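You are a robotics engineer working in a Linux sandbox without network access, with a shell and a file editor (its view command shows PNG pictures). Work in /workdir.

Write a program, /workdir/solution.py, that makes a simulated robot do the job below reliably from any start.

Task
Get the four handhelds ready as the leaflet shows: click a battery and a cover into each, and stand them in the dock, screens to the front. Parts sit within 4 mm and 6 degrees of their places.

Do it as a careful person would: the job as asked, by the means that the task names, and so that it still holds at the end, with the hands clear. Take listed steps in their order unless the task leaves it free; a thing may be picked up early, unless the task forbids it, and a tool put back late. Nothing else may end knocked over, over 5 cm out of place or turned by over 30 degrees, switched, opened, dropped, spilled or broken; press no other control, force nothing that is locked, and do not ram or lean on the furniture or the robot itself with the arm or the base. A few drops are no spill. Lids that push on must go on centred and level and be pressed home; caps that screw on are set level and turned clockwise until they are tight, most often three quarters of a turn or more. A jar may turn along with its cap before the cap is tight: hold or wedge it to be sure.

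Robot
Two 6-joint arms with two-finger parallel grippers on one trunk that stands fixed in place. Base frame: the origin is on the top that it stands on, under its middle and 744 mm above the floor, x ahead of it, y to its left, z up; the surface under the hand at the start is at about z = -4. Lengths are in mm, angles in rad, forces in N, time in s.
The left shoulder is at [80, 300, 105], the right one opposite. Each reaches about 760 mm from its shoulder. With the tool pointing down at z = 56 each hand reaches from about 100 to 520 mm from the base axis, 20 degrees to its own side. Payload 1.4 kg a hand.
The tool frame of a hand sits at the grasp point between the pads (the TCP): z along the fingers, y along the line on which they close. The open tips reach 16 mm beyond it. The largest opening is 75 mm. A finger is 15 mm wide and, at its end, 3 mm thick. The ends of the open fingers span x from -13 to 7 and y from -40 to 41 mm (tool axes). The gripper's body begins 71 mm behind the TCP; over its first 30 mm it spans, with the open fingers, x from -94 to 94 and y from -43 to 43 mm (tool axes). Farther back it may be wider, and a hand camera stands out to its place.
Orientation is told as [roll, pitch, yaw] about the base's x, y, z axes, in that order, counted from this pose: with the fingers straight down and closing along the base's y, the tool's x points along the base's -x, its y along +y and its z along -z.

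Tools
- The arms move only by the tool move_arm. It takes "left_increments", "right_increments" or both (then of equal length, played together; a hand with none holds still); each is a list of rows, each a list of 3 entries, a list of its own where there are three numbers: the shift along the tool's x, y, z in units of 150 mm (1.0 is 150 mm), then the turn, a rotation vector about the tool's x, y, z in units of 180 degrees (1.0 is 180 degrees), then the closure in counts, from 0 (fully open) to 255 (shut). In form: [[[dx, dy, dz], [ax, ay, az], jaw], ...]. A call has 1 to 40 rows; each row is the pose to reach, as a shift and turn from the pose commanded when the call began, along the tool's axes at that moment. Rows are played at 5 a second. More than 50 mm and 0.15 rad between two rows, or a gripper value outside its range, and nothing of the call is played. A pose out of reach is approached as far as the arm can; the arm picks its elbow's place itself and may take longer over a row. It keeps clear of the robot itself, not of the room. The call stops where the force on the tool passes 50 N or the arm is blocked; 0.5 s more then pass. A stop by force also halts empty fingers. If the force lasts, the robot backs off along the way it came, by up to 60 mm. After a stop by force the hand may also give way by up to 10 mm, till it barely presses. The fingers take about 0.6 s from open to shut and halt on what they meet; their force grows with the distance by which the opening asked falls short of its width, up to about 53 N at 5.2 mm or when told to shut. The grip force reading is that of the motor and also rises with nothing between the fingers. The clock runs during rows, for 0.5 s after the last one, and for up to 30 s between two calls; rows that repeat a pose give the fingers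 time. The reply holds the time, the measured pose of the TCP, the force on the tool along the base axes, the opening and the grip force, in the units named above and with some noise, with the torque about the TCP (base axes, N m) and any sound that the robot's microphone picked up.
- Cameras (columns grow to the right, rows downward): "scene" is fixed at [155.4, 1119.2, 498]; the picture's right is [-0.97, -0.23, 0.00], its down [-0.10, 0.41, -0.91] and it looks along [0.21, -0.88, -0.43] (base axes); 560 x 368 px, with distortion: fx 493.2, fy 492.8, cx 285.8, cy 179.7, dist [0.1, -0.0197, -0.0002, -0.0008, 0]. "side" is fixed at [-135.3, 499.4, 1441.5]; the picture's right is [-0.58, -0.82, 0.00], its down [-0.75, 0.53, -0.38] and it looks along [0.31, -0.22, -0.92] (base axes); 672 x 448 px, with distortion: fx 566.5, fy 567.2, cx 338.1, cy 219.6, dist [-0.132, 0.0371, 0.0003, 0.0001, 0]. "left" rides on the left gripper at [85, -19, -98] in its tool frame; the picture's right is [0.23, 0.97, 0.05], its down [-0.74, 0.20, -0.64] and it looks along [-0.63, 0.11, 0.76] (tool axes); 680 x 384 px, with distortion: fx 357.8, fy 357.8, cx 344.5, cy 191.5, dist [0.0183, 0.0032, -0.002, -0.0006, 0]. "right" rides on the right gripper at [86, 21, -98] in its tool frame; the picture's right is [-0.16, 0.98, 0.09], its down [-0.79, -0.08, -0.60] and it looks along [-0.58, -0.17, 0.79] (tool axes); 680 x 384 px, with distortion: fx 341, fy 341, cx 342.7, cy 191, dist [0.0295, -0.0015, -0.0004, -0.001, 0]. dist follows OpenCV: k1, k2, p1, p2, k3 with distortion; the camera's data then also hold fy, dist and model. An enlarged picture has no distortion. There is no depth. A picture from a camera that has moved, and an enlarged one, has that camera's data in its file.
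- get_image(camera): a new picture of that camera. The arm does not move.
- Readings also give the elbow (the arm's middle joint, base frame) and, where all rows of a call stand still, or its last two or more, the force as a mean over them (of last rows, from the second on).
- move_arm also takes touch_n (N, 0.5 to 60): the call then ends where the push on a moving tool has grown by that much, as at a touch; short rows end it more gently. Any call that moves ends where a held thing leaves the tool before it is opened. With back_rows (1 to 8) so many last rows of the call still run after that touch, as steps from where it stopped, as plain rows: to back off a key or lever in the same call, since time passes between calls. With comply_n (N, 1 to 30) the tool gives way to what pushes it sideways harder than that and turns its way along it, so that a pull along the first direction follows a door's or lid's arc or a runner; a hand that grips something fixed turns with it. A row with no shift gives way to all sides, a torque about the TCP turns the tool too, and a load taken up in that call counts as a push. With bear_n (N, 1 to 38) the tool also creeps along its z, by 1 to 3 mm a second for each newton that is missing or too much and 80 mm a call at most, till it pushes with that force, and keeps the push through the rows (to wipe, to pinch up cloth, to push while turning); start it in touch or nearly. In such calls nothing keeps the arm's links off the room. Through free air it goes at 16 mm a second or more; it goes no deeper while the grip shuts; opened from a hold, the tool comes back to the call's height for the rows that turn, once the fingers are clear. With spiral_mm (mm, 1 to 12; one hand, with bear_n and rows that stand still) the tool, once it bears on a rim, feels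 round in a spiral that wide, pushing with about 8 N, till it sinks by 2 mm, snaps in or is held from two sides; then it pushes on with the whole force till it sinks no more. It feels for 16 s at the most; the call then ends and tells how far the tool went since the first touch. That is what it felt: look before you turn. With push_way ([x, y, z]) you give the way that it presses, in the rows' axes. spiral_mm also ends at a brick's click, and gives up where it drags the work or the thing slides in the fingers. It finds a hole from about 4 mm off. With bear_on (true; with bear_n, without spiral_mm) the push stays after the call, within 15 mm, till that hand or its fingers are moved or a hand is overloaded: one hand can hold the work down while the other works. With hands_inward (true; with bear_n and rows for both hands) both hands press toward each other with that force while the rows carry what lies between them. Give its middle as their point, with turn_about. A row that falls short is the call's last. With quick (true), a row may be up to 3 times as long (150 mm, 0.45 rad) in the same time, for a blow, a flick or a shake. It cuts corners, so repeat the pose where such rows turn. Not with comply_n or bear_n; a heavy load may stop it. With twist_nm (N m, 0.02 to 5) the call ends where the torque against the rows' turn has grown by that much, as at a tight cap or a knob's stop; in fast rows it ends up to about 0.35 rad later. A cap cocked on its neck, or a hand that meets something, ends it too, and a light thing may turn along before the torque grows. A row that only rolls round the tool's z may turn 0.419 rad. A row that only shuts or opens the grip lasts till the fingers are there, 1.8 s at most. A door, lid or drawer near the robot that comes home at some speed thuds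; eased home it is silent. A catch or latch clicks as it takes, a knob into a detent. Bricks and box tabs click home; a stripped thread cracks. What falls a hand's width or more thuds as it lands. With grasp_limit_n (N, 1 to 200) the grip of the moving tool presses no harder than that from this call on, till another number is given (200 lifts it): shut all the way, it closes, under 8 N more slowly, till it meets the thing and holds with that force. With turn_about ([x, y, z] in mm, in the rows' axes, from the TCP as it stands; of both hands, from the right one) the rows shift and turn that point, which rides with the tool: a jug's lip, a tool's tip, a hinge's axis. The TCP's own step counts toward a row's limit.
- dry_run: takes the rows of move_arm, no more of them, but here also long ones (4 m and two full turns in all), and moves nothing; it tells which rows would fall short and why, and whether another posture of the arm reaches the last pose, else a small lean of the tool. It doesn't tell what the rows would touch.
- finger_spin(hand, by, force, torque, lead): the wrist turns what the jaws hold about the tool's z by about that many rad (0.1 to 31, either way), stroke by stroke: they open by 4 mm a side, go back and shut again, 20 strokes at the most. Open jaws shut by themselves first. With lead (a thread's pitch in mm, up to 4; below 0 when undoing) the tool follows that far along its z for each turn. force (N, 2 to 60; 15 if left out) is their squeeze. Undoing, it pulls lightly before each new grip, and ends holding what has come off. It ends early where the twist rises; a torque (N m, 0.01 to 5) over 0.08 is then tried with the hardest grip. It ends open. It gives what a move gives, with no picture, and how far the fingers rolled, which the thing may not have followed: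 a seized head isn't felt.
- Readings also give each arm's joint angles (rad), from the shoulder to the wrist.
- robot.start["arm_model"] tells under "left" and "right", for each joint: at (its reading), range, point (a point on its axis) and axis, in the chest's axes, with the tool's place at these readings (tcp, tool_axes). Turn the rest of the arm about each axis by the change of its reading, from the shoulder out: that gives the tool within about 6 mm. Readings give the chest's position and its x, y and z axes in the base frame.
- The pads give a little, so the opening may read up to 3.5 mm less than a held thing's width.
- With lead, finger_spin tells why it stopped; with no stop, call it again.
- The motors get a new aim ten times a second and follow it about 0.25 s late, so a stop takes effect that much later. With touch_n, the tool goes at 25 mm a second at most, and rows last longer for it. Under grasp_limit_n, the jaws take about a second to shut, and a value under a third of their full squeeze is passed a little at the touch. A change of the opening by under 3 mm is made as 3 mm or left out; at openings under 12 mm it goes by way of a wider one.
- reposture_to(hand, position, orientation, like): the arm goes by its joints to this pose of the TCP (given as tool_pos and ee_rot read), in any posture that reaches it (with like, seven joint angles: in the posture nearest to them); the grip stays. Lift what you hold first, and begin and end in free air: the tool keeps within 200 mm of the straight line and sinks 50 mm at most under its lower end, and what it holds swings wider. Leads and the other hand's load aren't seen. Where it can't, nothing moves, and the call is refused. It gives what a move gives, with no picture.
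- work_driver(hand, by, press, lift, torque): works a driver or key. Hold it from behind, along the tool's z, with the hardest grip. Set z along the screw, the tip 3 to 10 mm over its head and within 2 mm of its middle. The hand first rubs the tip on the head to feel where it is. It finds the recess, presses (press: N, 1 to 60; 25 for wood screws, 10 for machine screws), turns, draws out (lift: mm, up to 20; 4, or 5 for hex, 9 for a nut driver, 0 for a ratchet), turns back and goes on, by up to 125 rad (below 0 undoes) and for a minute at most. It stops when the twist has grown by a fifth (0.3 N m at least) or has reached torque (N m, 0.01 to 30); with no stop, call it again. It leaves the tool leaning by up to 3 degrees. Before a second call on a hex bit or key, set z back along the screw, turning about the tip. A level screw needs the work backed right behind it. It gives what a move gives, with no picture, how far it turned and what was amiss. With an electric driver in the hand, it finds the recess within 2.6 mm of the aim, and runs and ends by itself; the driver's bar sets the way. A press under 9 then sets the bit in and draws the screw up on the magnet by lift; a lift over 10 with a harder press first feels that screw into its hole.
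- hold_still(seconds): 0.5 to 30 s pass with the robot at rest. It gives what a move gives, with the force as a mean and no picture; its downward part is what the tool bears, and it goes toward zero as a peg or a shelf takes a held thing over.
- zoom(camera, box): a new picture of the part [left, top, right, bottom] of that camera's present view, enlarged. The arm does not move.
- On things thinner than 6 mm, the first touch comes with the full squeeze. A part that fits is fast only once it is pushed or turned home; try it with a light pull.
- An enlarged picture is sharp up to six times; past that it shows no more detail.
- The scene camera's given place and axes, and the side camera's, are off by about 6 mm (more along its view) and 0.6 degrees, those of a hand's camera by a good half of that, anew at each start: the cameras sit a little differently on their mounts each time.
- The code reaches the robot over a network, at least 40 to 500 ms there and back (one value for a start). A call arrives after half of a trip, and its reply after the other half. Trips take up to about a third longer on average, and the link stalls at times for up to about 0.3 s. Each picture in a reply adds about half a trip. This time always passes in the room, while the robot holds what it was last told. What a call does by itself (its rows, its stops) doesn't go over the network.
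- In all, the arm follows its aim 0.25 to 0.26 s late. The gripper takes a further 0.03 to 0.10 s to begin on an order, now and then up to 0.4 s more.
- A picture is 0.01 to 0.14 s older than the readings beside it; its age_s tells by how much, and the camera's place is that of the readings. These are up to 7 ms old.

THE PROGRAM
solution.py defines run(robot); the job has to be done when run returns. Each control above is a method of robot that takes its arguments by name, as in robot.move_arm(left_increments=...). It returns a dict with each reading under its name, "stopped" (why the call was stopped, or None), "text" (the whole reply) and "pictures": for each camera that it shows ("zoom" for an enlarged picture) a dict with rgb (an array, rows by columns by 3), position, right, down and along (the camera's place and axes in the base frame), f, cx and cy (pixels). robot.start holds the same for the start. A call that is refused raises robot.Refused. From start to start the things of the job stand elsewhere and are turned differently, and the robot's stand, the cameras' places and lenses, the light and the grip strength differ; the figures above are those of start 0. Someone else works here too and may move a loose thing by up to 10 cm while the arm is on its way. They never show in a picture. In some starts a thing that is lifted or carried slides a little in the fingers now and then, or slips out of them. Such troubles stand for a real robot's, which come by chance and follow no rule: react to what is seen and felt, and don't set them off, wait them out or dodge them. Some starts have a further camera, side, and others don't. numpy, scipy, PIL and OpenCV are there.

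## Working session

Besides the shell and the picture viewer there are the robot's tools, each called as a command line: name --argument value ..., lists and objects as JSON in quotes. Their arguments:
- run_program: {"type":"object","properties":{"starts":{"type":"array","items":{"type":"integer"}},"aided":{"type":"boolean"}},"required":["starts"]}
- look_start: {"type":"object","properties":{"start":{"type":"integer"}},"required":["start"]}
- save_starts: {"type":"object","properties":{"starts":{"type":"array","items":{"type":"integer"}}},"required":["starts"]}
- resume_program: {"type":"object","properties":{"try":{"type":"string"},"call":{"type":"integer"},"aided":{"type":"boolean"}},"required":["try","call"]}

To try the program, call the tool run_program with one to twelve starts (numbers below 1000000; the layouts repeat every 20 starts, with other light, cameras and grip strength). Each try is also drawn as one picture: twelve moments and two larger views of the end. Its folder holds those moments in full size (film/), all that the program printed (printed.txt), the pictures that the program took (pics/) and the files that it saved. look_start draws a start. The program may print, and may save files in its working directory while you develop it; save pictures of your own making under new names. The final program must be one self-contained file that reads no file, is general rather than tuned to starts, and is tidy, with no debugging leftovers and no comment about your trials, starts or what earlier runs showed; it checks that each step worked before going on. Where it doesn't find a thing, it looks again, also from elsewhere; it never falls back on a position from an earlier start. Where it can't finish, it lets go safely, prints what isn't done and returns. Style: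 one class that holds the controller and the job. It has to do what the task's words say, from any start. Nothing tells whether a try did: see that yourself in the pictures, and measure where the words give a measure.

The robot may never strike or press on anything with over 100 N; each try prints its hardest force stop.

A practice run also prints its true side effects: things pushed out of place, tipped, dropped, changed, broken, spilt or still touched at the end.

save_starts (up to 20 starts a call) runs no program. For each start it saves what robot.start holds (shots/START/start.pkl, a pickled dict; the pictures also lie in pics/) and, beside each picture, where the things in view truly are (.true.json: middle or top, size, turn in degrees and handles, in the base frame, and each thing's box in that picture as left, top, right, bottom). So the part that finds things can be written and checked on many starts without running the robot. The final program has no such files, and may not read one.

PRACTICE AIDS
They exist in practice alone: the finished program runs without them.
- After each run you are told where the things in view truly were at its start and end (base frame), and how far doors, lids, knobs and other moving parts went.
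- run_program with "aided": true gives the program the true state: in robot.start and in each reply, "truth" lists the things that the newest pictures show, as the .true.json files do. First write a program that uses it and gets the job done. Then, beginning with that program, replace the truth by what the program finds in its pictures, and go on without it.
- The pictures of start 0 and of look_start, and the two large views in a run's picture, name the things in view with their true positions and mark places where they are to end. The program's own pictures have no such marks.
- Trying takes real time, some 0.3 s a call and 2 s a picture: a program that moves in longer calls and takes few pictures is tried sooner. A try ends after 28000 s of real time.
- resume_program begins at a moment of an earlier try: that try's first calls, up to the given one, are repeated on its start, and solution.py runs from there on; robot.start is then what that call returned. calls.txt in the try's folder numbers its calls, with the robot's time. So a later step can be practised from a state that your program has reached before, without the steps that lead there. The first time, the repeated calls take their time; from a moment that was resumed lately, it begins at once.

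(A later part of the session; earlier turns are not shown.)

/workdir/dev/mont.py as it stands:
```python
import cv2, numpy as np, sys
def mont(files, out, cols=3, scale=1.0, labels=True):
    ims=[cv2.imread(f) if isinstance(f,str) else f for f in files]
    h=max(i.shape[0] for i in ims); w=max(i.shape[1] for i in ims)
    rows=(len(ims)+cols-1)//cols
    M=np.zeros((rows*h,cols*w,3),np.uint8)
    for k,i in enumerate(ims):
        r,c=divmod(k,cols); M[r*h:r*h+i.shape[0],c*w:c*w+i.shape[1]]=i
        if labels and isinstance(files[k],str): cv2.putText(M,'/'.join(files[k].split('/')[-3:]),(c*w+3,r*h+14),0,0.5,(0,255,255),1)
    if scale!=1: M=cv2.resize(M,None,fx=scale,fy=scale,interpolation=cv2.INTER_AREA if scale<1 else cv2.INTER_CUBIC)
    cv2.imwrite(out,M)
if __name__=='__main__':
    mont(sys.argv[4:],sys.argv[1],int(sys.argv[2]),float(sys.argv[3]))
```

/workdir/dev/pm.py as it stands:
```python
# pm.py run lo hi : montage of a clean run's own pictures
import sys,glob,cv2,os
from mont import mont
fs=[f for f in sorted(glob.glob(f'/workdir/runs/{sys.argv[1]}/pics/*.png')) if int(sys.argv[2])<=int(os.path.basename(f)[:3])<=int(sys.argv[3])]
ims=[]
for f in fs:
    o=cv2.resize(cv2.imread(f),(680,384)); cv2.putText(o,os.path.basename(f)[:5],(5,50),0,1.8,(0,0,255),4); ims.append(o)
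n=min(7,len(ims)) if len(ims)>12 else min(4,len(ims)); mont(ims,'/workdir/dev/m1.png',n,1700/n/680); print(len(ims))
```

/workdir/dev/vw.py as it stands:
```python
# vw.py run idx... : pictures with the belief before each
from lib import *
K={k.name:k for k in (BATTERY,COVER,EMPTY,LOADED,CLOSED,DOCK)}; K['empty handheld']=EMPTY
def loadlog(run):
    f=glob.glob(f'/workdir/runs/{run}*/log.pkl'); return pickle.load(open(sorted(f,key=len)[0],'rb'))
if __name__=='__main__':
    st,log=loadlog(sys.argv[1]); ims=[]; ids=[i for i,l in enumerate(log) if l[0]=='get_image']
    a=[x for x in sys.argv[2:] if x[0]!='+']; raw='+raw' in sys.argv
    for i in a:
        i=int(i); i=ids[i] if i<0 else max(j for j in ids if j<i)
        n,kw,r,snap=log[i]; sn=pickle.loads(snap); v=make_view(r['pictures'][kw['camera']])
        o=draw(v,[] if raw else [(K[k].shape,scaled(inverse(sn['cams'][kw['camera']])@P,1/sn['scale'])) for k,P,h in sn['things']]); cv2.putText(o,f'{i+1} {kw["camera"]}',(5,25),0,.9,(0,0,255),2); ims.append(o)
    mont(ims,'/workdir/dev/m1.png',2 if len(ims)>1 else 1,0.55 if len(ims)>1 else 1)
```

run_program --starts '[48200,713461,90542,365783,527104,4825,861346,239967,654328,17789,408650,972011]'

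```text
start 48200: the program ran to its end; ended at 702 s after 562 calls; force stops 0; side effects: none; picture: runs/035_start48200/film.png
truly, at the start (base frame, mm): charging dock middle [443.0, 43.0, 26.0], turned -95.0 degrees; handheld middle [278.0, 182.0, 11.0], turned 84.0 degrees; handheld middle [276.0, 92.0, 11.0], turned 85.0 degrees; handheld middle [268.0, -6.0, 11.0], turned -100.0 degrees; handheld middle [263.0, -76.0, 11.0], turned 82.0 degrees; battery middle [258.0, 391.0, 7.0], turned 77.0 degrees; battery cover middle [220.0, -215.0, 5.0], turned -12.0 degrees; battery middle [256.0, 322.0, 7.0], turned 117.0 degrees; battery cover middle [209.0, -297.0, 5.0], turned 93.0 degrees; battery middle [340.0, 391.0, 7.0], turned -99.0 degrees; battery cover middle [322.0, -212.0, 5.0], turned 169.0 degrees; battery middle [365.0, 321.0, 7.0], turned -134.0 degrees; battery cover middle [302.0, -300.0, 5.0], turned 8.0 degrees; battery tray middle [309.0, 359.0, 1.0], turned -94.0 degrees; cover tray middle [258.0, -249.0, 1.0], turned -97.0 degrees; folded orange t-shirt middle [521.0, -509.0, 56.0], turned -95.0 degrees
truly, at the end (base frame, mm): charging dock middle [443.0, 43.0, 26.0], turned -95.0 degrees; handheld middle [451.0, 1.0, 94.0], turned 85.0 degrees; handheld middle [443.0, -82.0, 94.0], turned 85.0 degrees; handheld middle [458.0, 83.0, 94.0], turned 85.0 degrees; handheld middle [464.0, 165.0, 94.0], turned 85.0 degrees; battery middle [454.0, -83.0, 92.0], turned 85.0 degrees; battery cover middle [459.0, -83.0, 91.0], turned 85.0 degrees; battery middle [462.0, 0.0, 92.0], turned 85.0 degrees; battery cover middle [480.0, 164.0, 91.0], turned -95.0 degrees; battery middle [475.0, 165.0, 92.0], turned 85.0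 degrees; battery cover middle [474.0, 81.0, 91.0], turned -95.0 degrees; battery middle [469.0, 82.0, 92.0], turned 85.0 degrees; battery cover middle [467.0, 0.0, 91.0], turned 85.0 degrees; battery tray middle [309.0, 359.0, 1.0], turned -94.0 degrees; cover tray middle [257.0, -249.0, 1.0], turned -97.0 degrees; teal t-shirt middle [239.0, -502.0, 36.0], its own corners (two of the hem, then the upper outer ends) [[230.0, -467.0, 2.0], [214.0, -489.0, 2.0], [250.0, -577.0, 1.0], [181.0, -397.0, 1.0]], the middle of its top edge [273.0, -451.0, 3.0], 19% lying open
Setback: a cover is no longer at its place.
Setback: a cover can't be seen at its place.
All four handhelds stand in the dock.

start 713461: the program ran to its end; ended at 775 s after 611 calls; force stops 1, the hardest at 50 N; side effects: none; picture: runs/035_start713461/film.png
truly, at the start (base frame, mm): charging dock middle [481.0, 155.0, 23.0], turned -96.0 degrees; handheld middle [284.0, 241.0, 9.0], turned 92.0 degrees; handheld middle [278.0, 175.0, 9.0], turned 93.0 degrees; handheld middle [281.0, 94.0, 9.0], turned 93.0 degrees; handheld middle [285.0, 12.0, 9.0], turned -73.0 degrees; battery middle [222.0, 457.0, 5.0], turned 24.0 degrees; battery cover middle [254.0, -124.0, 3.0], turned 72.0 degrees; battery middle [254.0, 386.0, 5.0], turned 70.0 degrees; battery cover middle [266.0, -205.0, 3.0], turned -179.0 degrees; battery middle [306.0, 473.0, 5.0], turned -79.0 degrees; battery cover middle [347.0, -134.0, 3.0], turned 0.0 degrees; battery middle [322.0, 416.0, 5.0], turned 115.0 degrees; battery cover middle [347.0, -207.0, 3.0], turned 91.0 degrees; teal t-shirt middle [305.0, -428.0, 34.0], its own corners (two of the hem, then the upper outer ends) [[292.0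, -394.0, 0.0], [278.0, -418.0, 0.0], [324.0, -501.0, -1.0], [235.0, -331.0, -1.0]], the middle of its top edge [332.0, -374.0, 2.0], 19% lying open; returns basket middle [299.0, -423.0, 18.0], turned -89.0 degrees; cover tray middle [292.0, -168.0, -1.0], turned -90.0 degrees
truly, at the end (base frame, mm): charging dock middle [480.0, 155.0, 23.0], turned -96.0 degrees; handheld middle [494.0, 193.0, 87.0], turned 84.0 degrees; handheld middle [480.0, 37.0, 87.0], turned 84.0 degrees; handheld middle [488.0, 115.0, 87.0], turned 84.0 degrees; handheld middle [503.0, 271.0, 87.0], turned 84.0 degrees; battery middle [513.0, 270.0, 85.0], turned 84.0 degrees; battery cover middle [509.0, 191.0, 84.0], turned 84.0 degrees; battery middle [498.0, 114.0, 85.0], turned 84.0 degrees; battery cover middle [518.0, 270.0, 84.0], turned -96.0 degrees; battery middle [490.0, 36.0, 85.0], turned 84.0 degrees; battery cover middle [495.0, 35.0, 84.0], turned 84.0 degrees; battery middle [504.0, 192.0, 85.0], turned 84.0 degrees; battery cover middle [503.0, 114.0, 84.0], turned 84.0 degrees; teal t-shirt middle [305.0, -428.0, 34.0], its own corners (two of the hem, then the upper outer ends) [[292.0, -394.0, 0.0], [278.0, -418.0, 0.0], [324.0, -501.0, -1.0], [235.0, -331.0, -1.0]], the middle of its top edge [332.0, -374.0, 2.0], 19% lying open; battery tray middle [272.0, 432.0, 0.0], turned -73.0 degrees; returns basket middle [299.0, -423.0, 18.0], turned -89.0 degrees
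Setback: a battery didn't click in.
All four handhelds stand in the dock.

start 90542: the program ran to its end; ended at 672 s after 531 calls; force stops 0; side effects: none; picture: runs/035_start90542/film.png
truly, at the start (base frame, mm): charging dock middle [500.0, 92.0, 24.0], turned -71.0 degrees; handheld middle [280.0, 185.0, 8.0], turned -90.0 degrees; handheld middle [285.0, 86.0, 8.0], turned 98.0 degrees; handheld middle [296.0, 0.0, 8.0], turned 104.0 degrees; handheld middle [302.0, -76.0, 8.0], turned -77.0 degrees; battery middle [234.0, 383.0, 5.0], turned 10.0 degrees; battery cover middle [321.0, -192.0, 3.0], turned -175.0 degrees; battery middle [238.0, 320.0, 5.0], turned 93.0 degrees; battery cover middle [309.0, -273.0, 3.0], turned -97.0 degrees; battery middle [307.0, 418.0, 5.0], turned -22.0 degrees; battery cover middle [405.0, -191.0, 3.0], turned -66.0 degrees; battery middle [332.0, 355.0, 5.0], turned 110.0 degrees; battery cover middle [407.0, -281.0, 3.0], turned 98.0 degrees; cover tray middle [354.0, -234.0, -1.0], turned -88.0 degrees; battery tray middle [267.0, 374.0, -1.0], turned -73.0 degrees; teal t-shirt middle [376.0, -490.0, 34.0], its own corners (two of the hem, then the upper outer ends) [[360.0, -457.0, 0.0], [349.0, -482.0, 0.0], [401.0, -561.0, -1.0], [299.0, -398.0, -1.0]], the middle of its top edge [399.0, -434.0, 1.0], 19% lying open
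truly, at the end (base frame, mm): charging dock middle [500.0, 92.0, 24.0], turned -71.0 degrees; handheld middle [550.0, -19.0, 90.0], turned 109.0 degrees; handheld middle [524.0, 57.0, 90.0], turned 109.0 degrees; handheld middle [472.0, 210.0, 90.0], turned 109.0 degrees; handheld middle [498.0, 134.0, 90.0], turned 109.0 degrees; battery middle [560.0, -16.0, 88.0], turned 109.0 degrees; battery cover middle [512.0, 139.0, 86.0], turned -71.0 degrees; battery middle [481.0, 213.0, 88.0], turned 109.0 degrees; battery cover middle [565.0, -14.0, 86.0], turned -71.0 degrees; battery middle [508.0, 138.0, 88.0], turned 109.0 degrees; battery cover middle [539.0, 62.0, 86.0], turned -71.0 degrees; battery middle [534.0, 60.0, 88.0], turned 109.0 degrees; battery cover middle [486.0, 215.0, 87.0], turned 109.0 degrees; battery tray middle [267.0, 373.0, -1.0], turned -72.0 degrees; cover tray middle [353.0, -234.0, -1.0], turned -88.0 degrees; teal t-shirt middle [376.0, -490.0, 34.0], its own corners (two of the hem, then the upper outer ends) [[360.0, -457.0, 0.0], [349.0, -482.0, 0.0], [401.0, -561.0, -1.0], [299.0, -398.0, -1.0]], the middle of its top edge [399.0, -434.0, 1.0], 19% lying open
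All four handhelds stand in the dock.

start 365783: the program ran to its end; ended at 686 s after 577 calls; force stops 0; side effects: none; picture: runs/035_start365783/film.png
truly, at the start (base frame, mm): charging dock middle [457.0, 53.0, 22.0], turned -89.0 degrees; handheld middle [273.0, 197.0, 6.0], turned -99.0 degrees; handheld middle [271.0, 121.0, 6.0], turned 80.0 degrees; handheld middle [273.0, 28.0, 6.0], turned 85.0 degrees; handheld middle [266.0, -49.0, 6.0], turned 91.0 degrees; battery middle [233.0, 393.0, 2.0], turned 104.0 degrees; battery cover middle [251.0, -210.0, 1.0], turned 74.0 degrees; battery middle [234.0, 321.0, 2.0], turned 96.0 degrees; battery cover middle [257.0, -299.0, 1.0], turned 53.0 degrees; battery middle [339.0, 380.0, 2.0], turned 61.0 degrees; battery cover middle [340.0, -215.0, 1.0], turned 90.0 degrees; battery middle [321.0, 310.0, 2.0], turned 96.0 degrees; battery cover middle [365.0, -294.0, 1.0], turned -150.0 degrees; cover tray middle [299.0, -254.0, -4.0], turned -85.0 degrees; battery tray middle [282.0, 353.0, -4.0], turned -95.0 degrees; leaflet middle [529.0, 472.0, 127.0], turned -85.0 degrees
truly, at the end (base frame, mm): charging dock middle [457.0, 53.0, 22.0], turned -89.0 degrees; handheld middle [470.0, 11.0, 90.0], turned 91.0 degrees; handheld middle [472.0, -71.0, 90.0], turned 91.0 degrees; handheld middle [468.0, 95.0, 90.0], turned 91.0 degrees; handheld middle [465.0, 177.0, 90.0], turned 91.0 degrees; battery middle [478.0, 95.0, 87.0], turned 92.0 degrees; battery cover middle [481.0, 178.0, 86.0], turned 92.0 degrees; battery middle [480.0, 12.0, 87.0], turned 91.0 degrees; battery cover middle [488.0, -71.0, 86.0], turned -88.0 degrees; battery middle [476.0, 177.0,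 87.0], turned 92.0 degrees; battery cover middle [483.0, 95.0, 86.0], turned 91.0 degrees; battery middle [482.0, -71.0, 87.0], turned 91.0 degrees; battery cover middle [485.0, 12.0, 86.0], turned 92.0 degrees; battery tray middle [282.0, 353.0, -4.0], turned -95.0 degrees; cover tray middle [299.0, -254.0, -4.0], turned -85.0 degrees; teal t-shirt middle [326.0, -515.0, 31.0], its own corners (two of the hem, then the upper outer ends) [[311.0, -482.0, -3.0], [299.0, -506.0, -3.0], [349.0, -586.0, -4.0], [252.0, -421.0, -4.0]], the middle of its top edge [351.0, -459.0, -2.0], 19% lying open
All four handhelds stand in the dock.

start 527104: the program ran to its end; ended at 763 s after 552 calls; force stops 0; side effects: none; picture: runs/035_start527104/film.png
truly, at the start (base frame, mm): charging dock middle [470.0, -53.0, 23.0], turned -98.0 degrees; handheld middle [291.0, 94.0, 8.0], turned 89.0 degrees; handheld middle [282.0, 25.0, 8.0], turned 85.0 degrees; handheld middle [274.0, -53.0, 8.0], turned 84.0 degrees; handheld middle [265.0, -130.0, 8.0], turned 84.0 degrees; battery middle [284.0, 330.0, 4.0], turned 82.0 degrees; battery cover middle [241.0, -269.0, 3.0], turned 91.0 degrees; battery middle [252.0, 266.0, 4.0], turned -38.0 degrees; battery cover middle [218.0, -338.0, 3.0], turned 68.0 degrees; battery middle [365.0, 310.0, 4.0], turned 36.0 degrees; battery cover middle [326.0, -284.0, 3.0], turned 106.0 degrees; battery middle [336.0, 241.0, 4.0], turned -46.0 degrees; battery cover middle [313.0, -359.0, 3.0], turned -83.0 degrees; battery tray middle [312.0, 287.0, -2.0], turned -106.0 degrees; cover tray middle [277.0, -308.0, -2.0], turned -101.0 degrees; leaflet middle [626.0, 421.0, 125.0], turned -88.0 degrees
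truly, at the end (base frame, mm): charging dock middle [470.0, -53.0, 23.0], turned -98.0 degrees; handheld middle [465.0, -178.0, 92.0], turned 82.0 degrees; handheld middle [487.0, -13.0, 92.0], turned 82.0 degrees; handheld middle [476.0, -96.0, 92.0], turned 82.0 degrees; handheld middle [498.0, 69.0, 92.0], turned 82.0 degrees; battery middle [486.0, -97.0, 89.0], turned 82.0 degrees; battery cover middle [491.0, -98.0, 88.0], turned 82.0 degrees; battery middle [497.0, -14.0, 89.0], turned 82.0 degrees; battery cover middle [514.0, 67.0, 88.0], turned 82.0 degrees; battery middle [508.0, 68.0, 89.0], turned 82.0 degrees; battery cover middle [480.0, -180.0, 88.0], turned 83.0 degrees; battery middle [475.0, -179.0, 89.0], turned 82.0 degrees; battery cover middle [503.0, -15.0, 88.0], turned -98.0 degrees; cover tray middle [277.0, -308.0, -2.0], turned -101.0 degrees; battery tray middle [312.0, 287.0, -2.0], turned -106.0 degrees; teal t-shirt middle [247.0, -576.0, 33.0], its own corners (two of the hem, then the upper outer ends) [[239.0, -540.0, -1.0], [222.0, -562.0, -1.0], [257.0, -650.0, -2.0], [191.0, -470.0, -2.0]], the middle of its top edge [281.0, -525.0, 1.0], 19% lying open
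All four handhelds stand in the dock.

start 4825: the program ran to its end; ended at 660 s after 563 calls; force stops 0; side effects: none; picture: runs/035_start4825/film.png
truly, at the start (base frame, mm): charging dock middle [493.0, 42.0, 23.0], turned -88.0 degrees; handheld middle [290.0, 193.0, 9.0], turned 93.0 degrees; handheld middle [300.0, 115.0, 9.0], turned 89.0 degrees; handheld middle [299.0, 28.0, 9.0], turned 93.0 degrees; handheld middle [308.0, -51.0, 9.0], turned 82.0 degrees; battery middle [256.0, 411.0, 5.0], turned 135.0 degrees; battery cover middle [288.0, -198.0, 3.0], turned 86.0 degrees; battery middle [266.0, 334.0, 5.0], turned 96.0 degrees; battery cover middle [299.0, -285.0, 3.0], turned 14.0 degrees; battery middle [351.0, 418.0, 5.0], turned -145.0 degrees; battery cover middle [371.0, -175.0, 3.0], turned -2.0 degrees; battery middle [342.0, 345.0, 5.0], turned 116.0 degrees; battery cover middle [366.0, -266.0, 3.0], turned 109.0 degrees; cover tray middle [334.0, -232.0, -1.0], turned -86.0 degrees; battery tray middle [302.0, 375.0, -1.0], turned -83.0 degrees; teal t-shirt middle [343.0, -513.0, 35.0], its own corners (two of the hem, then the upper outer ends) [[329.0, -479.0, 0.0], [316.0, -503.0, 0.0], [363.0, -585.0, 0.0], [272.0, -416.0, 0.0]], the middle of its top edge [369.0, -458.0, 2.0], 19% lying open
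truly, at the end (base frame, mm): charging dock middle [493.0, 42.0, 23.0], turned -88.0 degrees; handheld middle [509.0, -77.0, 89.0], turned 92.0 degrees; handheld middle [506.0, 3.0, 89.0], turned 92.0 degrees; handheld middle [503.0, 82.0, 89.0], turned 92.0 degrees; handheld middle [500.0, 162.0, 89.0], turned 92.0 degrees; battery middle [516.0, 3.0, 87.0], turned 92.0 degrees; battery cover middle [525.0, -77.0, 86.0], turned -87.0 degrees; battery middle [513.0, 82.0, 87.0], turned 93.0 degrees; battery cover middle [522.0, 3.0, 86.0], turned 92.0 degrees; battery middle [510.0, 162.0, 87.0], turned 92.0 degrees; battery cover middle [515.0, 162.0, 86.0], turned -88.0 degrees; battery middle [520.0, -77.0, 87.0], turned 92.0 degrees; battery cover middle [518.0, 82.0, 86.0], turned 92.0 degrees; battery tray middle [302.0, 375.0, -1.0], turned -83.0 degrees; cover tray middle [335.0, -232.0, -1.0], turned -86.0 degrees; teal t-shirt middle [343.0, -513.0, 35.0], its own corners (two of the hem, then the upper outer ends) [[329.0, -479.0, 0.0], [316.0, -503.0, 0.0], [363.0, -585.0, 0.0], [272.0, -416.0, 0.0]], the middle of its top edge [369.0, -458.0, 2.0], 19% lying open
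All four handhelds stand in the dock.

start 861346: the program ran to its end; ended at 986 s after 547 calls; force stops 1, the hardest at 50 N; side effects: none; picture: runs/035_start861346/film.png
truly, at the start (base frame, mm): charging dock middle [410.0, 54.0, 29.0], turned -77.0 degrees; handheld middle [213.0, 201.0, 13.0], turned 90.0 degrees; handheld middle [213.0, 116.0, 13.0], turned 90.0 degrees; handheld middle [213.0, 31.0, 13.0], turned 90.0 degrees; handheld middle [213.0, -54.0, 13.0], turned -87.0 degrees; battery middle [199.0, 418.0, 9.0], turned 98.0 degrees; battery cover middle [214.0, -184.0, 8.0], turned -75.0 degrees; battery middle [193.0, 351.0, 9.0], turned -169.0 degrees; battery cover middle [218.0, -258.0, 8.0], turned 101.0 degrees; battery middle [285.0, 417.0, 9.0], turned 3.0 degrees; battery cover middle [315.0, -175.0, 8.0], turned 91.0 degrees; battery middle [288.0, 336.0, 9.0], turned 107.0 degrees; battery cover middle [322.0, -248.0, 8.0], turned -93.0 degrees; cover tray middle [267.0, -219.0, 3.0], turned -87.0 degrees; folded orange t-shirt middle [544.0, -464.0, 58.0], turned -90.0 degrees; folded orange t-shirt middle [545.0, -469.0, 37.0], turned -88.0 degrees
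truly, at the end (base frame, mm): charging dock middle [410.0, 54.0, 29.0], turned -77.0 degrees; handheld middle [212.0, 202.0, 13.0], turned 90.0 degrees; handheld middle [212.0, 115.0, 13.0], turned 90.0 degrees; handheld middle [208.0, 31.0, 13.0], turned 90.0 degrees; handheld middle [214.0, -53.0, 13.0], turned -87.0 degrees; battery middle [208.0, 31.0, 24.0], turned 90.0 degrees; battery cover middle [214.0, -184.0, 8.0], turned -75.0 degrees; battery middle [212.0, 202.0, 24.0], turned 90.0 degrees; battery cover middle [218.0, -258.0, 8.0], turned 101.0 degrees; battery middle [212.0, 115.0, 24.0], turned 90.0 degrees; battery cover middle [315.0, -175.0, 8.0], turned 91.0 degrees; battery middle [214.0, -53.0, 24.0], turned -87.0 degrees; battery cover middle [322.0, -248.0, 8.0], turned -93.0 degrees; battery tray middle [245.0, 375.0, 3.0], turned -94.0 degrees; teal t-shirt middle [263.0, -486.0, 38.0], its own corners (two of the hem, then the upper outer ends) [[250.0, -452.0, 4.0], [237.0, -476.0, 4.0], [281.0, -559.0, 3.0], [195.0, -388.0, 3.0]], the middle of its top edge [291.0, -432.0, 5.0], 19% lying open; returns basket middle [258.0, -481.0, 20.0], turned -90.0 degrees
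Setback: a handheld without battery is no longer at its place.
Setback: the left hand was held up.
Setback: a battery is no longer at its place.
Setback: a handheld without battery is no longer at its place.
Setback: a battery is no longer at its place.
Setback: a battery is no longer at its place.
Setback: a handheld without battery is no longer at its place.
Setback: a battery is no longer at its place.
Setback: a battery is no longer at its place.
Setback: a battery is no longer at its place.
Setback: a battery is no longer at its place.
Setback: a battery is no longer at its place.
Setback: neither hand reaches.
Setback: neither hand reaches.
Setback: neither hand reaches.
Setback: neither hand reaches.
Setback: neither hand reaches.
Setback: neither hand reaches.
Setback: neither hand reaches.
Setback: neither hand reaches.
Setback: neither hand reaches.
Setback: neither hand reaches.
Setback: neither hand reaches.
Setback: the last moves have led nowhere.
Setback: neither hand reaches.
Setback: neither hand reaches.
Setback: neither hand reaches.
Setback: neither hand reaches.
Setback: neither hand reaches.
Setback: neither hand reaches.
Setback: neither hand reaches.
Setback: neither hand reaches.
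Not done: 1 of the handhelds lack their battery; 4 of the handhelds lack their cover; 4 of the handhelds aren't in the dock.

start 239967: the program ran to its end; ended at 685 s after 534 calls; force stops 0; side effects: none; picture: runs/035_start239967/film.png
truly, at the start (base frame, mm): charging dock middle [453.0, -46.0, 19.0], turned -93.0 degrees; handheld middle [259.0, 91.0, 5.0], turned 84.0 degrees; handheld middle [249.0, 4.0, 5.0], turned 85.0 degrees; handheld middle [237.0, -70.0, 5.0], turned 78.0 degrees; handheld middle [236.0, -154.0, 5.0], turned 90.0 degrees; battery middle [241.0, 314.0, 1.0], turned 90.0 degrees; battery cover middle [236.0, -320.0, 0.0], turned 94.0 degrees; battery middle [225.0, 228.0, 1.0], turned 88.0 degrees; battery cover middle [234.0, -396.0, 0.0], turned 35.0 degrees; battery middle [327.0, 303.0, 1.0], turned 31.0 degrees; battery cover middle [323.0, -314.0, 0.0], turned 86.0 degrees; battery middle [304.0, 222.0, 1.0], turned -1.0 degrees; battery cover middle [320.0, -404.0, 0.0], turned -97.0 degrees; battery tray middle [272.0, 266.0, -4.0], turned -91.0 degrees; cover tray middle [278.0, -352.0, -4.0], turned -90.0 degrees; leaflet middle [578.0, 381.0, 127.0], turned -91.0 degrees
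truly, at the end (base frame, mm): charging dock middle [453.0, -46.0, 19.0], turned -93.0 degrees; handheld middle [462.0, -85.0, 84.0], turned 87.0 degrees; handheld middle [457.0, -164.0, 84.0], turned 87.0 degrees; handheld middle [471.0, 71.0, 84.0], turned 87.0 degrees; handheld middle [466.0, -6.0, 84.0], turned 87.0 degrees; battery middle [472.0, -86.0, 82.0], turned 87.0 degrees; battery cover middle [472.0, -165.0, 81.0], turned 87.0 degrees; battery middle [481.0, 71.0, 82.0], turned 86.0 degrees; battery cover middle [481.0, -7.0, 81.0], turned 87.0 degrees; battery middle [467.0, -165.0, 82.0], turned 87.0 degrees; battery cover middle [477.0, -86.0, 81.0], turned 87.0 degrees; battery middle [476.0, -7.0, 82.0], turned 87.0 degrees; battery cover middle [486.0, 70.0, 81.0], turned -93.0 degrees; cover tray middle [278.0, -348.0, -4.0], turned -89.0 degrees; battery tray middle [272.0, 266.0, -4.0], turned -91.0 degrees; green plug middle [159.0, 534.0, -4.0], turned -76.0 degrees
All four handhelds stand in the dock.

start 654328: the program ran to its end; ended at 978 s after 611 calls; force stops 1, the hardest at 50 N; side effects: none; picture: runs/035_start654328/film.png
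truly, at the start (base frame, mm): charging dock middle [469.0, 51.0, 22.0], turned -104.0 degrees; handheld middle [341.0, 238.0, 7.0], turned 73.0 degrees; handheld middle [323.0, 145.0, 7.0], turned 77.0 degrees; handheld middle [294.0, 70.0, 7.0], turned -92.0 degrees; handheld middle [275.0, -6.0, 7.0], turned -90.0 degrees; battery middle [335.0, 413.0, 4.0], turned 49.0 degrees; battery cover middle [274.0, -161.0, 3.0], turned -138.0 degrees; battery middle [310.0, 349.0, 4.0], turned 7.0 degrees; battery cover middle [254.0, -259.0, 3.0], turned -80.0 degrees; battery middle [406.0, 398.0, 4.0], turned -172.0 degrees; battery cover middle [350.0, -179.0, 3.0], turned -23.0 degrees; battery middle [384.0, 325.0, 4.0], turned -83.0 degrees; battery cover middle [349.0, -277.0, 3.0], turned 79.0 degrees; battery tray middle [364.0, 375.0, -2.0], turned -110.0 degrees; cover tray middle [308.0, -216.0, -1.0], turned -103.0 degrees; handheld tray middle [304.0, 109.0, -2.0], turned -104.0 degrees
truly, at the end (base frame, mm): charging dock middle [469.0, 51.0, 22.0], turned -104.0 degrees; handheld middle [470.0, 9.0, 87.0], turned 76.0 degrees; handheld middle [452.0, -67.0, 87.0], turned 76.0 degrees; handheld middle [490.0, 86.0, 87.0], turned 76.0 degrees; handheld middle [508.0, 163.0, 87.0], turned 76.0 degrees; battery middle [461.0, -70.0, 85.0], turned 76.0 degrees; battery cover middle [485.0, 6.0, 84.0], turned -104.0 degrees; battery middle [500.0, 84.0, 85.0], turned 76.0 degrees; battery cover middle [523.0, 160.0, 84.0], turned 76.0 degrees; battery middle [518.0, 161.0, 85.0], turned 76.0 degrees; battery cover middle [466.0, -71.0, 84.0], turned 76.0 degrees; battery middle [480.0, 7.0, 85.0], turned 76.0 degrees; battery cover middle [504.0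, 83.0, 84.0], turned -104.0 degrees; teal t-shirt middle [273.0, -484.0, 33.0], its own corners (two of the hem, then the upper outer ends) [[265.0, -448.0, -1.0], [249.0, -470.0, -1.0], [283.0, -558.0, -2.0], [217.0, -378.0, -2.0]], the middle of its top edge [307.0, -433.0, 0.0], 19% lying open; returns basket middle [269.0, -477.0, 15.0], turned -96.0 degrees; battery tray middle [364.0, 375.0, -2.0], turned -110.0 degrees
Setback: a handheld without battery is no longer at its place.
Setback: a cover is no longer at its place.
Setback: a cover is no longer at its place.
Setback: the fingers missed a handheld with cover.
All four handhelds stand in the dock.

start 17789: the program ran to its end; ended at 902 s after 579 calls; force stops 0; side effects: none; picture: runs/035_start17789/film.png
truly, at the start (base frame, mm): charging dock middle [466.0, 44.0, 28.0], turned -88.0 degrees; handheld middle [273.0, 206.0, 12.0], turned 88.0 degrees; handheld middle [291.0, 89.0, 12.0], turned -80.0 degrees; handheld middle [297.0, 11.0, 12.0], turned 91.0 degrees; handheld middle [304.0, -78.0, 12.0], turned 97.0 degrees; battery middle [230.0, 412.0, 8.0], turned 59.0 degrees; battery cover middle [277.0, -225.0, 6.0], turned 80.0 degrees; battery middle [223.0, 341.0, 8.0], turned 91.0 degrees; battery cover middle [269.0, -311.0, 6.0], turned 102.0 degrees; battery middle [314.0, 410.0, 8.0], turned -169.0 degrees; battery cover middle [374.0, -203.0, 6.0], turned 108.0 degrees; battery middle [307.0, 343.0, 8.0], turned 88.0 degrees; battery cover middle [365.0, -302.0, 6.0], turned 89.0 degrees; cover tray middle [324.0, -258.0, 2.0], turned -89.0 degrees; battery tray middle [268.0, 372.0, 2.0], turned -86.0 degrees; teal t-shirt middle [361.0, -518.0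, 37.0], its own corners (two of the hem, then the upper outer ends) [[346.0, -485.0, 2.0], [334.0, -509.0, 2.0], [385.0, -589.0, 2.0], [286.0, -425.0, 2.0]], the middle of its top edge [385.0, -462.0, 4.0], 19% lying open
truly, at the end (base frame, mm): charging dock middle [466.0, 44.0, 28.0], turned -88.0 degrees; handheld middle [483.0, -82.0, 97.0], turned 92.0 degrees; handheld middle [480.0, 3.0, 97.0], turned 92.0 degrees; handheld middle [477.0, 87.0, 97.0], turned 92.0 degrees; handheld middle [473.0, 171.0, 97.0], turned 92.0 degrees; battery middle [488.0, 87.0, 94.0], turned 92.0 degrees; battery cover middle [493.0, 88.0, 93.0], turned 92.0 degrees; battery middle [495.0, -81.0, 94.0], turned 92.0 degrees; battery cover middle [489.0, 172.0, 93.0], turned 92.0 degrees; battery middle [490.0, 3.0, 95.0], turned 92.0 degrees; battery cover middle [496.0, 4.0, 93.0], turned -88.0 degrees; battery middle [484.0, 171.0, 95.0], turned 92.0 degrees; battery cover middle [499.0, -81.0, 93.0], turned 92.0 degrees; battery tray middle [268.0, 372.0, 2.0], turned -87.0 degrees; cover tray middle [324.0, -258.0, 2.0], turned -89.0 degrees; teal t-shirt middle [361.0, -518.0, 37.0], its own corners (two of the hem, then the upper outer ends) [[346.0, -485.0, 2.0], [334.0, -509.0, 2.0], [385.0, -589.0, 2.0], [286.0, -425.0, 2.0]], the middle of its top edge [385.0, -462.0, 4.0], 19% lying open
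All four handhelds stand in the dock.

start 408650: the program ran to its end; ended at 624 s after 536 calls; force stops 0; side effects: none; picture: runs/035_start408650/film.png
truly, at the start (base frame, mm): charging dock middle [471.0, 98.0, 27.0], turned -85.0 degrees; handheld middle [280.0, 226.0, 12.0], turned 95.0 degrees; handheld middle [270.0, 152.0, 12.0], turned 94.0 degrees; handheld middle [286.0, 66.0, 12.0], turned -93.0 degrees; handheld middle [269.0, -37.0, 12.0], turned 90.0 degrees; battery middle [273.0, 466.0, 8.0], turned 130.0 degrees; battery cover middle [243.0, -168.0, 7.0], turned -72.0 degrees; battery middle [253.0, 385.0, 8.0], turned 12.0 degrees; battery cover middle [258.0, -239.0, 7.0], turned -165.0 degrees; battery middle [356.0, 460.0, 8.0], turned -134.0 degrees; battery cover middle [334.0, -169.0, 7.0], turned 126.0 degrees; battery middle [351.0, 379.0, 8.0], turned -47.0 degrees; battery cover middle [352.0, -250.0, 7.0], turned -116.0 degrees; cover tray middle [300.0, -206.0, 3.0], turned -86.0 degrees; battery tray middle [306.0, 426.0, 3.0], turned -93.0 degrees; teal t-shirt middle [285.0, -453.0, 38.0], its own corners (two of the hem, then the upper outer ends) [[274.0, -418.0, 3.0], [260.0, -441.0, 3.0], [301.0, -526.0, 3.0], [221.0, -351.0, 3.0]], the middle of its top edge [315.0, -399.0, 5.0], 19% lying open
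truly, at the end (base frame, mm): charging dock middle [471.0, 98.0, 27.0], turned -85.0 degrees; handheld middle [486.0, 60.0, 91.0], turned 95.0 degrees; handheld middle [494.0, -18.0, 91.0], turned 95.0 degrees; handheld middle [477.0, 138.0, 91.0], turned 95.0 degrees; handheld middle [472.0, 217.0, 91.0], turned 95.0 degrees; battery middle [503.0, -17.0, 89.0], turned 96.0 degrees; battery cover middle [501.0, 62.0, 88.0], turned -85.0 degrees; battery middle [481.0, 217.0, 89.0], turned 95.0 degrees; battery cover middle [508.0, -17.0, 88.0], turned 95.0 degrees; battery middle [488.0, 139.0, 89.0], turned 95.0 degrees; battery cover middle [492.0, 139.0, 88.0], turned -85.0 degrees; battery middle [496.0, 61.0, 89.0], turned 95.0 degrees; battery cover middle [486.0, 218.0, 88.0], turned -85.0 degrees; teal t-shirt middle [285.0, -453.0, 38.0], its own corners (two of the hem, then the upper outer ends) [[274.0, -418.0, 3.0], [260.0, -441.0, 3.0], [301.0, -526.0, 3.0], [221.0, -351.0, 3.0]], the middle of its top edge [315.0, -399.0, 5.0], 19% lying open; returns basket middle [280.0, -447.0, 19.0], turned -92.0 degrees; battery tray middle [306.0, 426.0, 3.0], turned -93.0 degrees
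All four handhelds stand in the dock.

start 972011: the program ran to its end; ended at 792 s after 580 calls; force stops 0; side effects: none; picture: runs/035_start972011/film.png
truly, at the start (base frame, mm): charging dock middle [489.0, 5.0, 27.0], turned -90.0 degrees; handheld middle [318.0, 126.0, 11.0], turned -99.0 degrees; handheld middle [327.0, 35.0, 11.0], turned 91.0 degrees; handheld middle [324.0, -33.0, 11.0], turned 92.0 degrees; handheld middle [324.0, -102.0, 11.0], turned 95.0 degrees; battery middle [296.0, 342.0, 8.0], turned 119.0 degrees; battery cover middle [270.0, -239.0, 6.0], turned -25.0 degrees; battery middle [311.0, 269.0, 8.0], turned -169.0 degrees; battery cover middle [253.0, -331.0, 6.0], turned 99.0 degrees; battery middle [379.0, 351.0, 8.0], turned -118.0 degrees; battery cover middle [374.0, -243.0, 6.0], turned 177.0 degrees; battery middle [376.0, 281.0, 8.0], turned 72.0 degrees; battery cover middle [347.0, -338.0, 6.0], turned -138.0 degrees; battery tray middle [342.0, 307.0, 2.0], turned -85.0 degrees; cover tray middle [308.0, -285.0, 2.0], turned -97.0 degrees; leaflet middle [603.0, 434.0, 127.0], turned -88.0 degrees
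truly, at the end (base frame, mm): charging dock middle [489.0, 5.0, 27.0], turned -90.0 degrees; handheld middle [501.0, -120.0, 96.0], turned 90.0 degrees; handheld middle [501.0, -36.0, 96.0], turned 90.0 degrees; handheld middle [501.0, 130.0, 96.0], turned 90.0 degrees; handheld middle [501.0, 46.0, 96.0], turned 90.0 degrees; battery middle [512.0, 130.0, 93.0], turned 90.0 degrees; battery cover middle [517.0, -36.0, 92.0], turned -90.0 degrees; battery middle [512.0, -120.0, 93.0], turned 90.0 degrees; battery cover middle [517.0, 46.0, 92.0], turned 90.0 degrees; battery middle [512.0, 46.0, 93.0], turned 90.0 degrees; battery cover middle [517.0, -120.0, 92.0], turned 90.0 degrees; battery middle [512.0, -36.0, 93.0], turned 90.0 degrees; battery cover middle [517.0, 130.0, 92.0], turned -90.0 degrees; cover tray middle [308.0, -285.0, 2.0], turned -97.0 degrees; battery tray middle [341.0, 307.0, 2.0], turned -85.0 degrees; teal t-shirt middle [300.0, -559.0, 37.0], its own corners (two of the hem, then the upper outer ends) [[289.0, -525.0, 2.0], [274.0, -547.0, 2.0], [315.0, -633.0, 2.0], [236.0, -457.0, 2.0]], the middle of its top edge [330.0, -506.0, 4.0], 19% lying open
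All four handhelds stand in the dock.
```

View /workdir/runs/035_start861346/film.png

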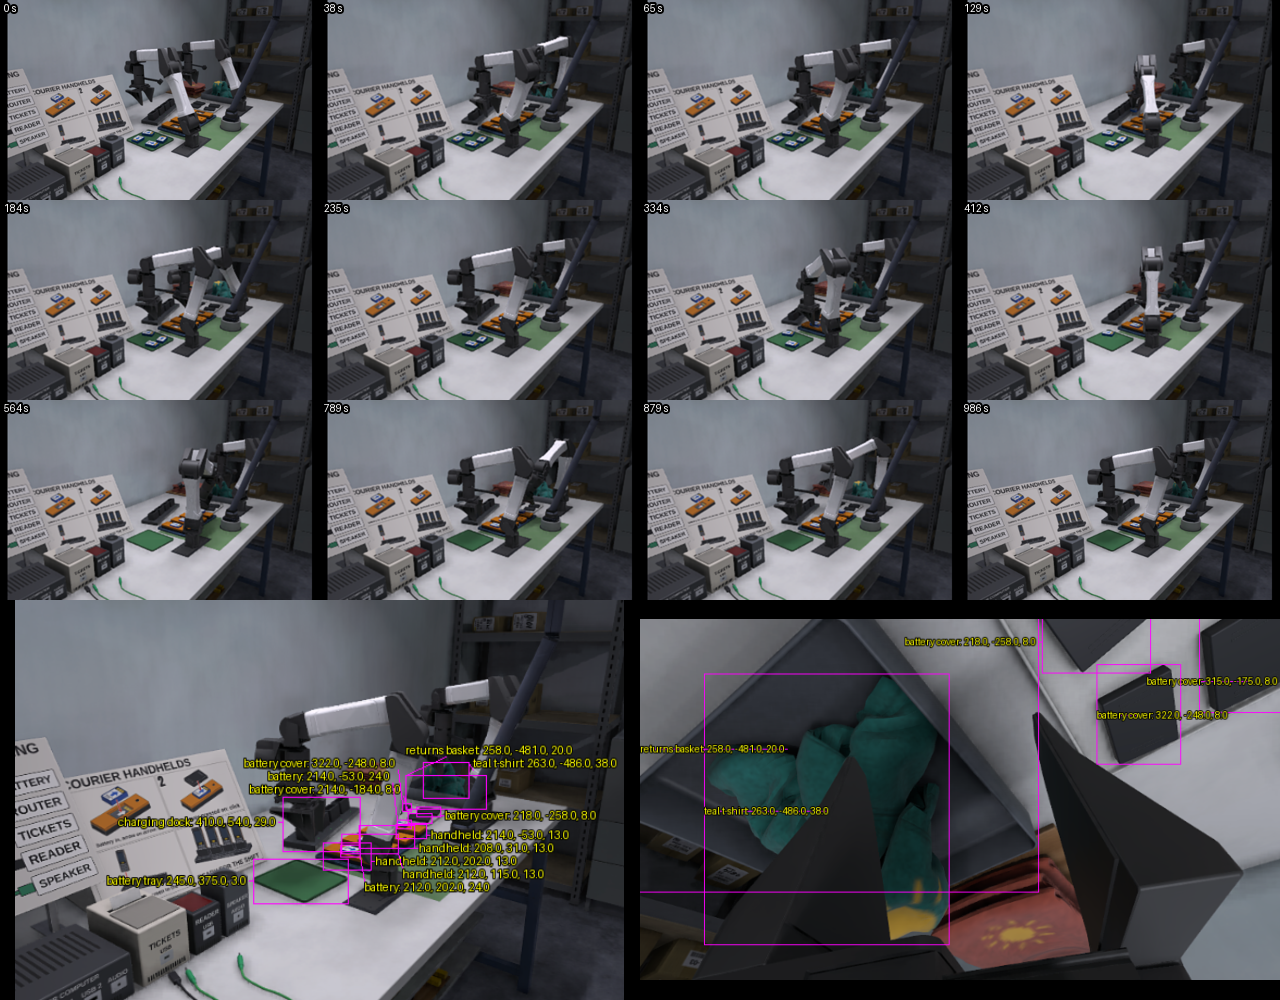

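```bash
cd /workdir/dev && ls ../runs/035_start861346/pics/*.png | xargs -n1 basename | sed 's/.png//;s/_left/l/;s/_right/r/' | tr '\n' ' '; cat dbg.py; cat rp.py; cat va.py
```

```text
000l 000r 000_scene 000_side 003l 007l 010l 014l 017l 021l 025l 028l 032l 035r 039r 042r 046r 049r 053r 057r 060r 064r 071l 073l 081l 084l 089l 095l 101l 109r 112r 116r 119r 126r 130r 133r 136r 140r 143r 149l 154r 158r 164l 167l 173r 177r 180r 196r 202l 205l 207l 214l 217l 220l 223l 227l 230l 233l 241l 244l 256l 260l 262l 268l 270l 274l 277l 280l 283l 287l 291l 294l 297l 300l 303l 314l 317l 319l 325l 327l 330l 332l 335l 338l 343r 349l 352l 368l 373r 378l 382l 395l 398l 402l 407r 410r 416l 419l 424r 427r 433l 436l 442r 445r 448r 453l 456l 462r 465r 470l 476r 479r 484l 487l 492r 496r 501l 504l 507l 510l 513l 519r 522r 527l 530l 535r 539r 544l 547l 550l 563l 567l 579l 582l 596l 

import pickle
def heading(pose):
    return math.degrees(math.atan2(pose[1, 0], pose[0, 0]))


np.set_printoptions(precision=2,suppress=True,linewidth=200)
DEG=np.array([1,1,1,57.3,57.3,57.3])
class Rec:
    def __init__(s,robot): s.r=robot; s.start=robot.start; s.Refused=robot.Refused; s.log=[]; s.job=None; s.truth=robot.start.get('truth')
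    def __getattr__(s,name):
        def call(**kw):
            snap=pickle.dumps({k:v for k,v in s.job.snapshot().items()}) if name=='get_image' else None
            r=getattr(s.r,name)(**kw); s.log.append((name,kw,dict(r),snap))
            if name=='dry_run' and 'short' in r['text'] and 'short' not in s.log[-2][2]['text']: print(f'   #{len(s.log)} dry',len(list(kw.values())[0]),r['text'][r['text'].find('('):][:70])
            if r.get('truth'): s.truth=r['truth']
            return r
        return call
def _snapshot(s):
    return dict(cov=s.cov.astype(np.float32) if 0 else None,values=[u.value for u in s.unknowns],cams={h.name:s.where(h.camera) for h in s.hands},tools={h.name:s.tool(h) for h in s.hands},scale=s.scale,things=[(t.kind.name,s.where(t),t.holder and t.holder.name) for t in s.things])
Job.snapshot=_snapshot
def extra(r): return [l for l in r['text'].split('\n') if not l.startswith(('left_','right_','chest','clock','left joints','right joints','stops so far'))]
def show(job,things=None):
    for t in sorted(things or job.things,key=lambda t:t.kind.name):
        P=job.where(t); print('   ',t.kind.name,P[:3,3].round(1),round(heading(P),1),round(lean(P),1))
def run(robot):
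    rec=Rec(robot)
    if 'RESUME' in globals():
        print('resume start keys',[k for k in robot.start if not k.startswith(('left','right'))],list(robot.start.get('pictures',{})))
        rec.start=dict(robot.start); rec.start.update(robot.hold_still(seconds=0.5)); rec.start['pictures']={c:robot.get_image(camera=c)['pictures'][c] for c in ('left','right')}
    job=rec.job=Job(rec)
    try: exp(job)
    finally: pickle.dump((rec.start,rec.log),open('log.pkl','wb'))
def _name(a):
    if isinstance(a,SimpleNamespace):
        if hasattr(a,'kind'): return ('empt' if a.kind is EMPTY else a.kind.name.split()[-1][:4])+('H' if a.kind in HANDHELDS else '')+str(JOB[0].where(a)[:3,3].round().astype(int).tolist())
        if hasattr(a,'jaw'): return a.name[0].upper()
        if hasattr(a,'hold'): return 'g(%d,%d,y%d)'%(heading(a.frame),round(-math.degrees(math.atan2(-a.hold[0,2],-a.hold[2,2]))),a.frame[1,3])
        return ''
    if isinstance(a,np.ndarray) and a.shape==(4,4): return str(a[:3,3].round().astype(int).tolist()+[round(heading(a))])
    return str(a) if isinstance(a,(int,np.integer,str)) else ''
JOB=[None]
def _trace(n):
    f=getattr(Job,n)
    def g(s,*a,**k):
        JOB[0]=s; print(f'#{len(s.robot.log)} t{s.reply["clock"]:.0f}',n.upper(),*[_name(x) for x in a]); return f(s,*a,**k)
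    setattr(Job,n,g)
for _n in 'pick lay_down insert press hand_over stand search'.split():
    if hasattr(Job,_n): _trace(_n)
_vp=Job.viewpoint
def _viewpoint(s,*a,**k):
    r=_vp(s,*a,**k)
    if r is None: print('NOVIEW',a[0].name)
    return r
Job.viewpoint=_viewpoint
_cmd=Job.command
def _command(s,h,steps,**k):
    try: return _cmd(s,h,steps,**k)
    finally:
        e=extra(s.reply)
        if e or np.linalg.norm(h.force)>9: print(f'   #{len(s.robot.log)}',h.name[0],'F',h.force,'z %.1f'%s.tool(h)[2,3],'op',h.opening,*e)
Job.command=_command
_fit=fit_shape; FITS=[]
def fit_shape(view,shape,*a,**k):
    f=_fit(view,shape,*a,**k); FITS.append((shape,f)); return f
_mis=Job.misfit
def _misfit(s,*a):
    m=_mis(s,*a)
    if m[0]<15 and (m[0]>1.3 or m[2]>2.5): print('   misfit',m)
    return m
Job.misfit=_misfit
_trk=Job.track
def _track(s,view):
    JOB[0]=s; FITS.clear(); held=[(t,t.value) for t in s.things if t.holder]; _trk(s,view)
    if view.missed: print(f'   #{len(s.robot.log)} missed',*map(_name,view.missed))
    for t,v in held:
        if t not in view.found: print(f'   #{len(s.robot.log)} held not seen by',view.hand.name,[(float(round(f.score,2)),round(f.amount)) for sh,f in FITS if sh is t.kind.shape])
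        elif gap(v,t.value)[0]>1.5 or gap(v,t.value)[1]>1.2: print(f'   #{len(s.robot.log)} slid',(between(v,t.value)*DEG).round(1))
    return view
Job.track=_track
_dis=Job.examine
def _examine(s,view,g):
    JOB[0]=s; k=len(view.found); FITS.clear(); _dis(s,view,g)
    if len(s.fences[0])>1 and len(view.found)>k: t=view.found[-1]; print(f'   #{len(s.robot.log)} discover',_name(t),'lean %.0f score %.2f'%(lean(t.value),max(f.score for _,f in FITS)))
Job.examine=_examine
# replay a logged run with the run's own solution.py (or current src with cur=True), up to call n
import pickle,glob,sys,io,contextlib
sys.path.insert(0,'/workdir/dev')
class Stop(BaseException): pass
def replay(run,n=10**9,cur=False,quiet=True):
    d=sorted(glob.glob(f'/workdir/runs/{run}*'),key=len)[0]; st,log=pickle.load(open(d+'/log.pkl','rb'))
    path='/workdir/solution.py' if cur else d+'/solution.py'; G={}; exec(compile(open(path).read(),path,'exec'),G)
    class R:
        start=st; k=0
        class Refused(Exception): pass
        def __getattr__(s,name):
            def call(**kw):
                if s.k>=min(n,len(log)): raise Stop
                l=log[s.k]; s.k+=1
                if l[0]!=name or set(l[1])!=set(kw): print('DIVERGED at',s.k); raise Stop
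                return l[2]
            return call
    rec=G['Rec'](R()); job=rec.job=G['Job'](rec)
    try:
        with contextlib.redirect_stdout(io.StringIO()) if quiet else contextlib.nullcontext(): G['exp'](job)
    except Stop: pass
    except Exception as e: print('EXC',repr(e))
    G['job']=G['s']=job; G['log']=log; G['start_']=st
    src=open('/workdir/dev/lib.py').read(); exec('import pickle,json,glob,sys,time\n'+src[src.index('np.set_print'):src.index('def show')],G)
    return G
# va.py run idx... : crops with the belief AFTER each picture (+raw for none)
from vw import *
st,log=loadlog(sys.argv[1]); ids=[i for i,l in enumerate(log) if l[0]=='get_image']; ims=[]
box=[int(x) for x in next((a[2:].split(',') for a in sys.argv if a.startswith('+b')),(130,0,530,280))]
for i in [int(a) for a in sys.argv[2:] if a[0]!='+']:
    i=max(j for j in ids if j<i); n,kw,r,snap=log[i]; sn=pickle.loads(snap); nx=pickle.loads(log[ids[min(ids.index(i)+1,len(ids)-1)]][3]); v=make_view(r['pictures'][kw['camera']]); cam=sn['cams'][kw['camera']]
    it=[(K[k].shape,scaled(inverse(cam)@(sn['tools'][h]@inverse(nx['tools'][h])@P if h else P),1/sn['scale'])) for k,P,h in nx['things'] if '+all' in sys.argv or k in('cover','battery')]
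    v.free[:]=2000; o=draw(v,[] if '+raw' in sys.argv else it)[2*box[1]:2*box[3],2*box[0]:2*box[2]].copy(); cv2.putText(o,f'{i+1} {kw["camera"]}',(5,25),0,.9,(0,0,255),2); ims.append(o)
mont(ims,'/workdir/dev/m1.png',min(3,len(ims)),min(1,1700/min(3,len(ims))/ims[0].shape[1]))
```

```bash
cd /workdir/dev && python pm.py 035_start861346 3 207
```

```text
47
```

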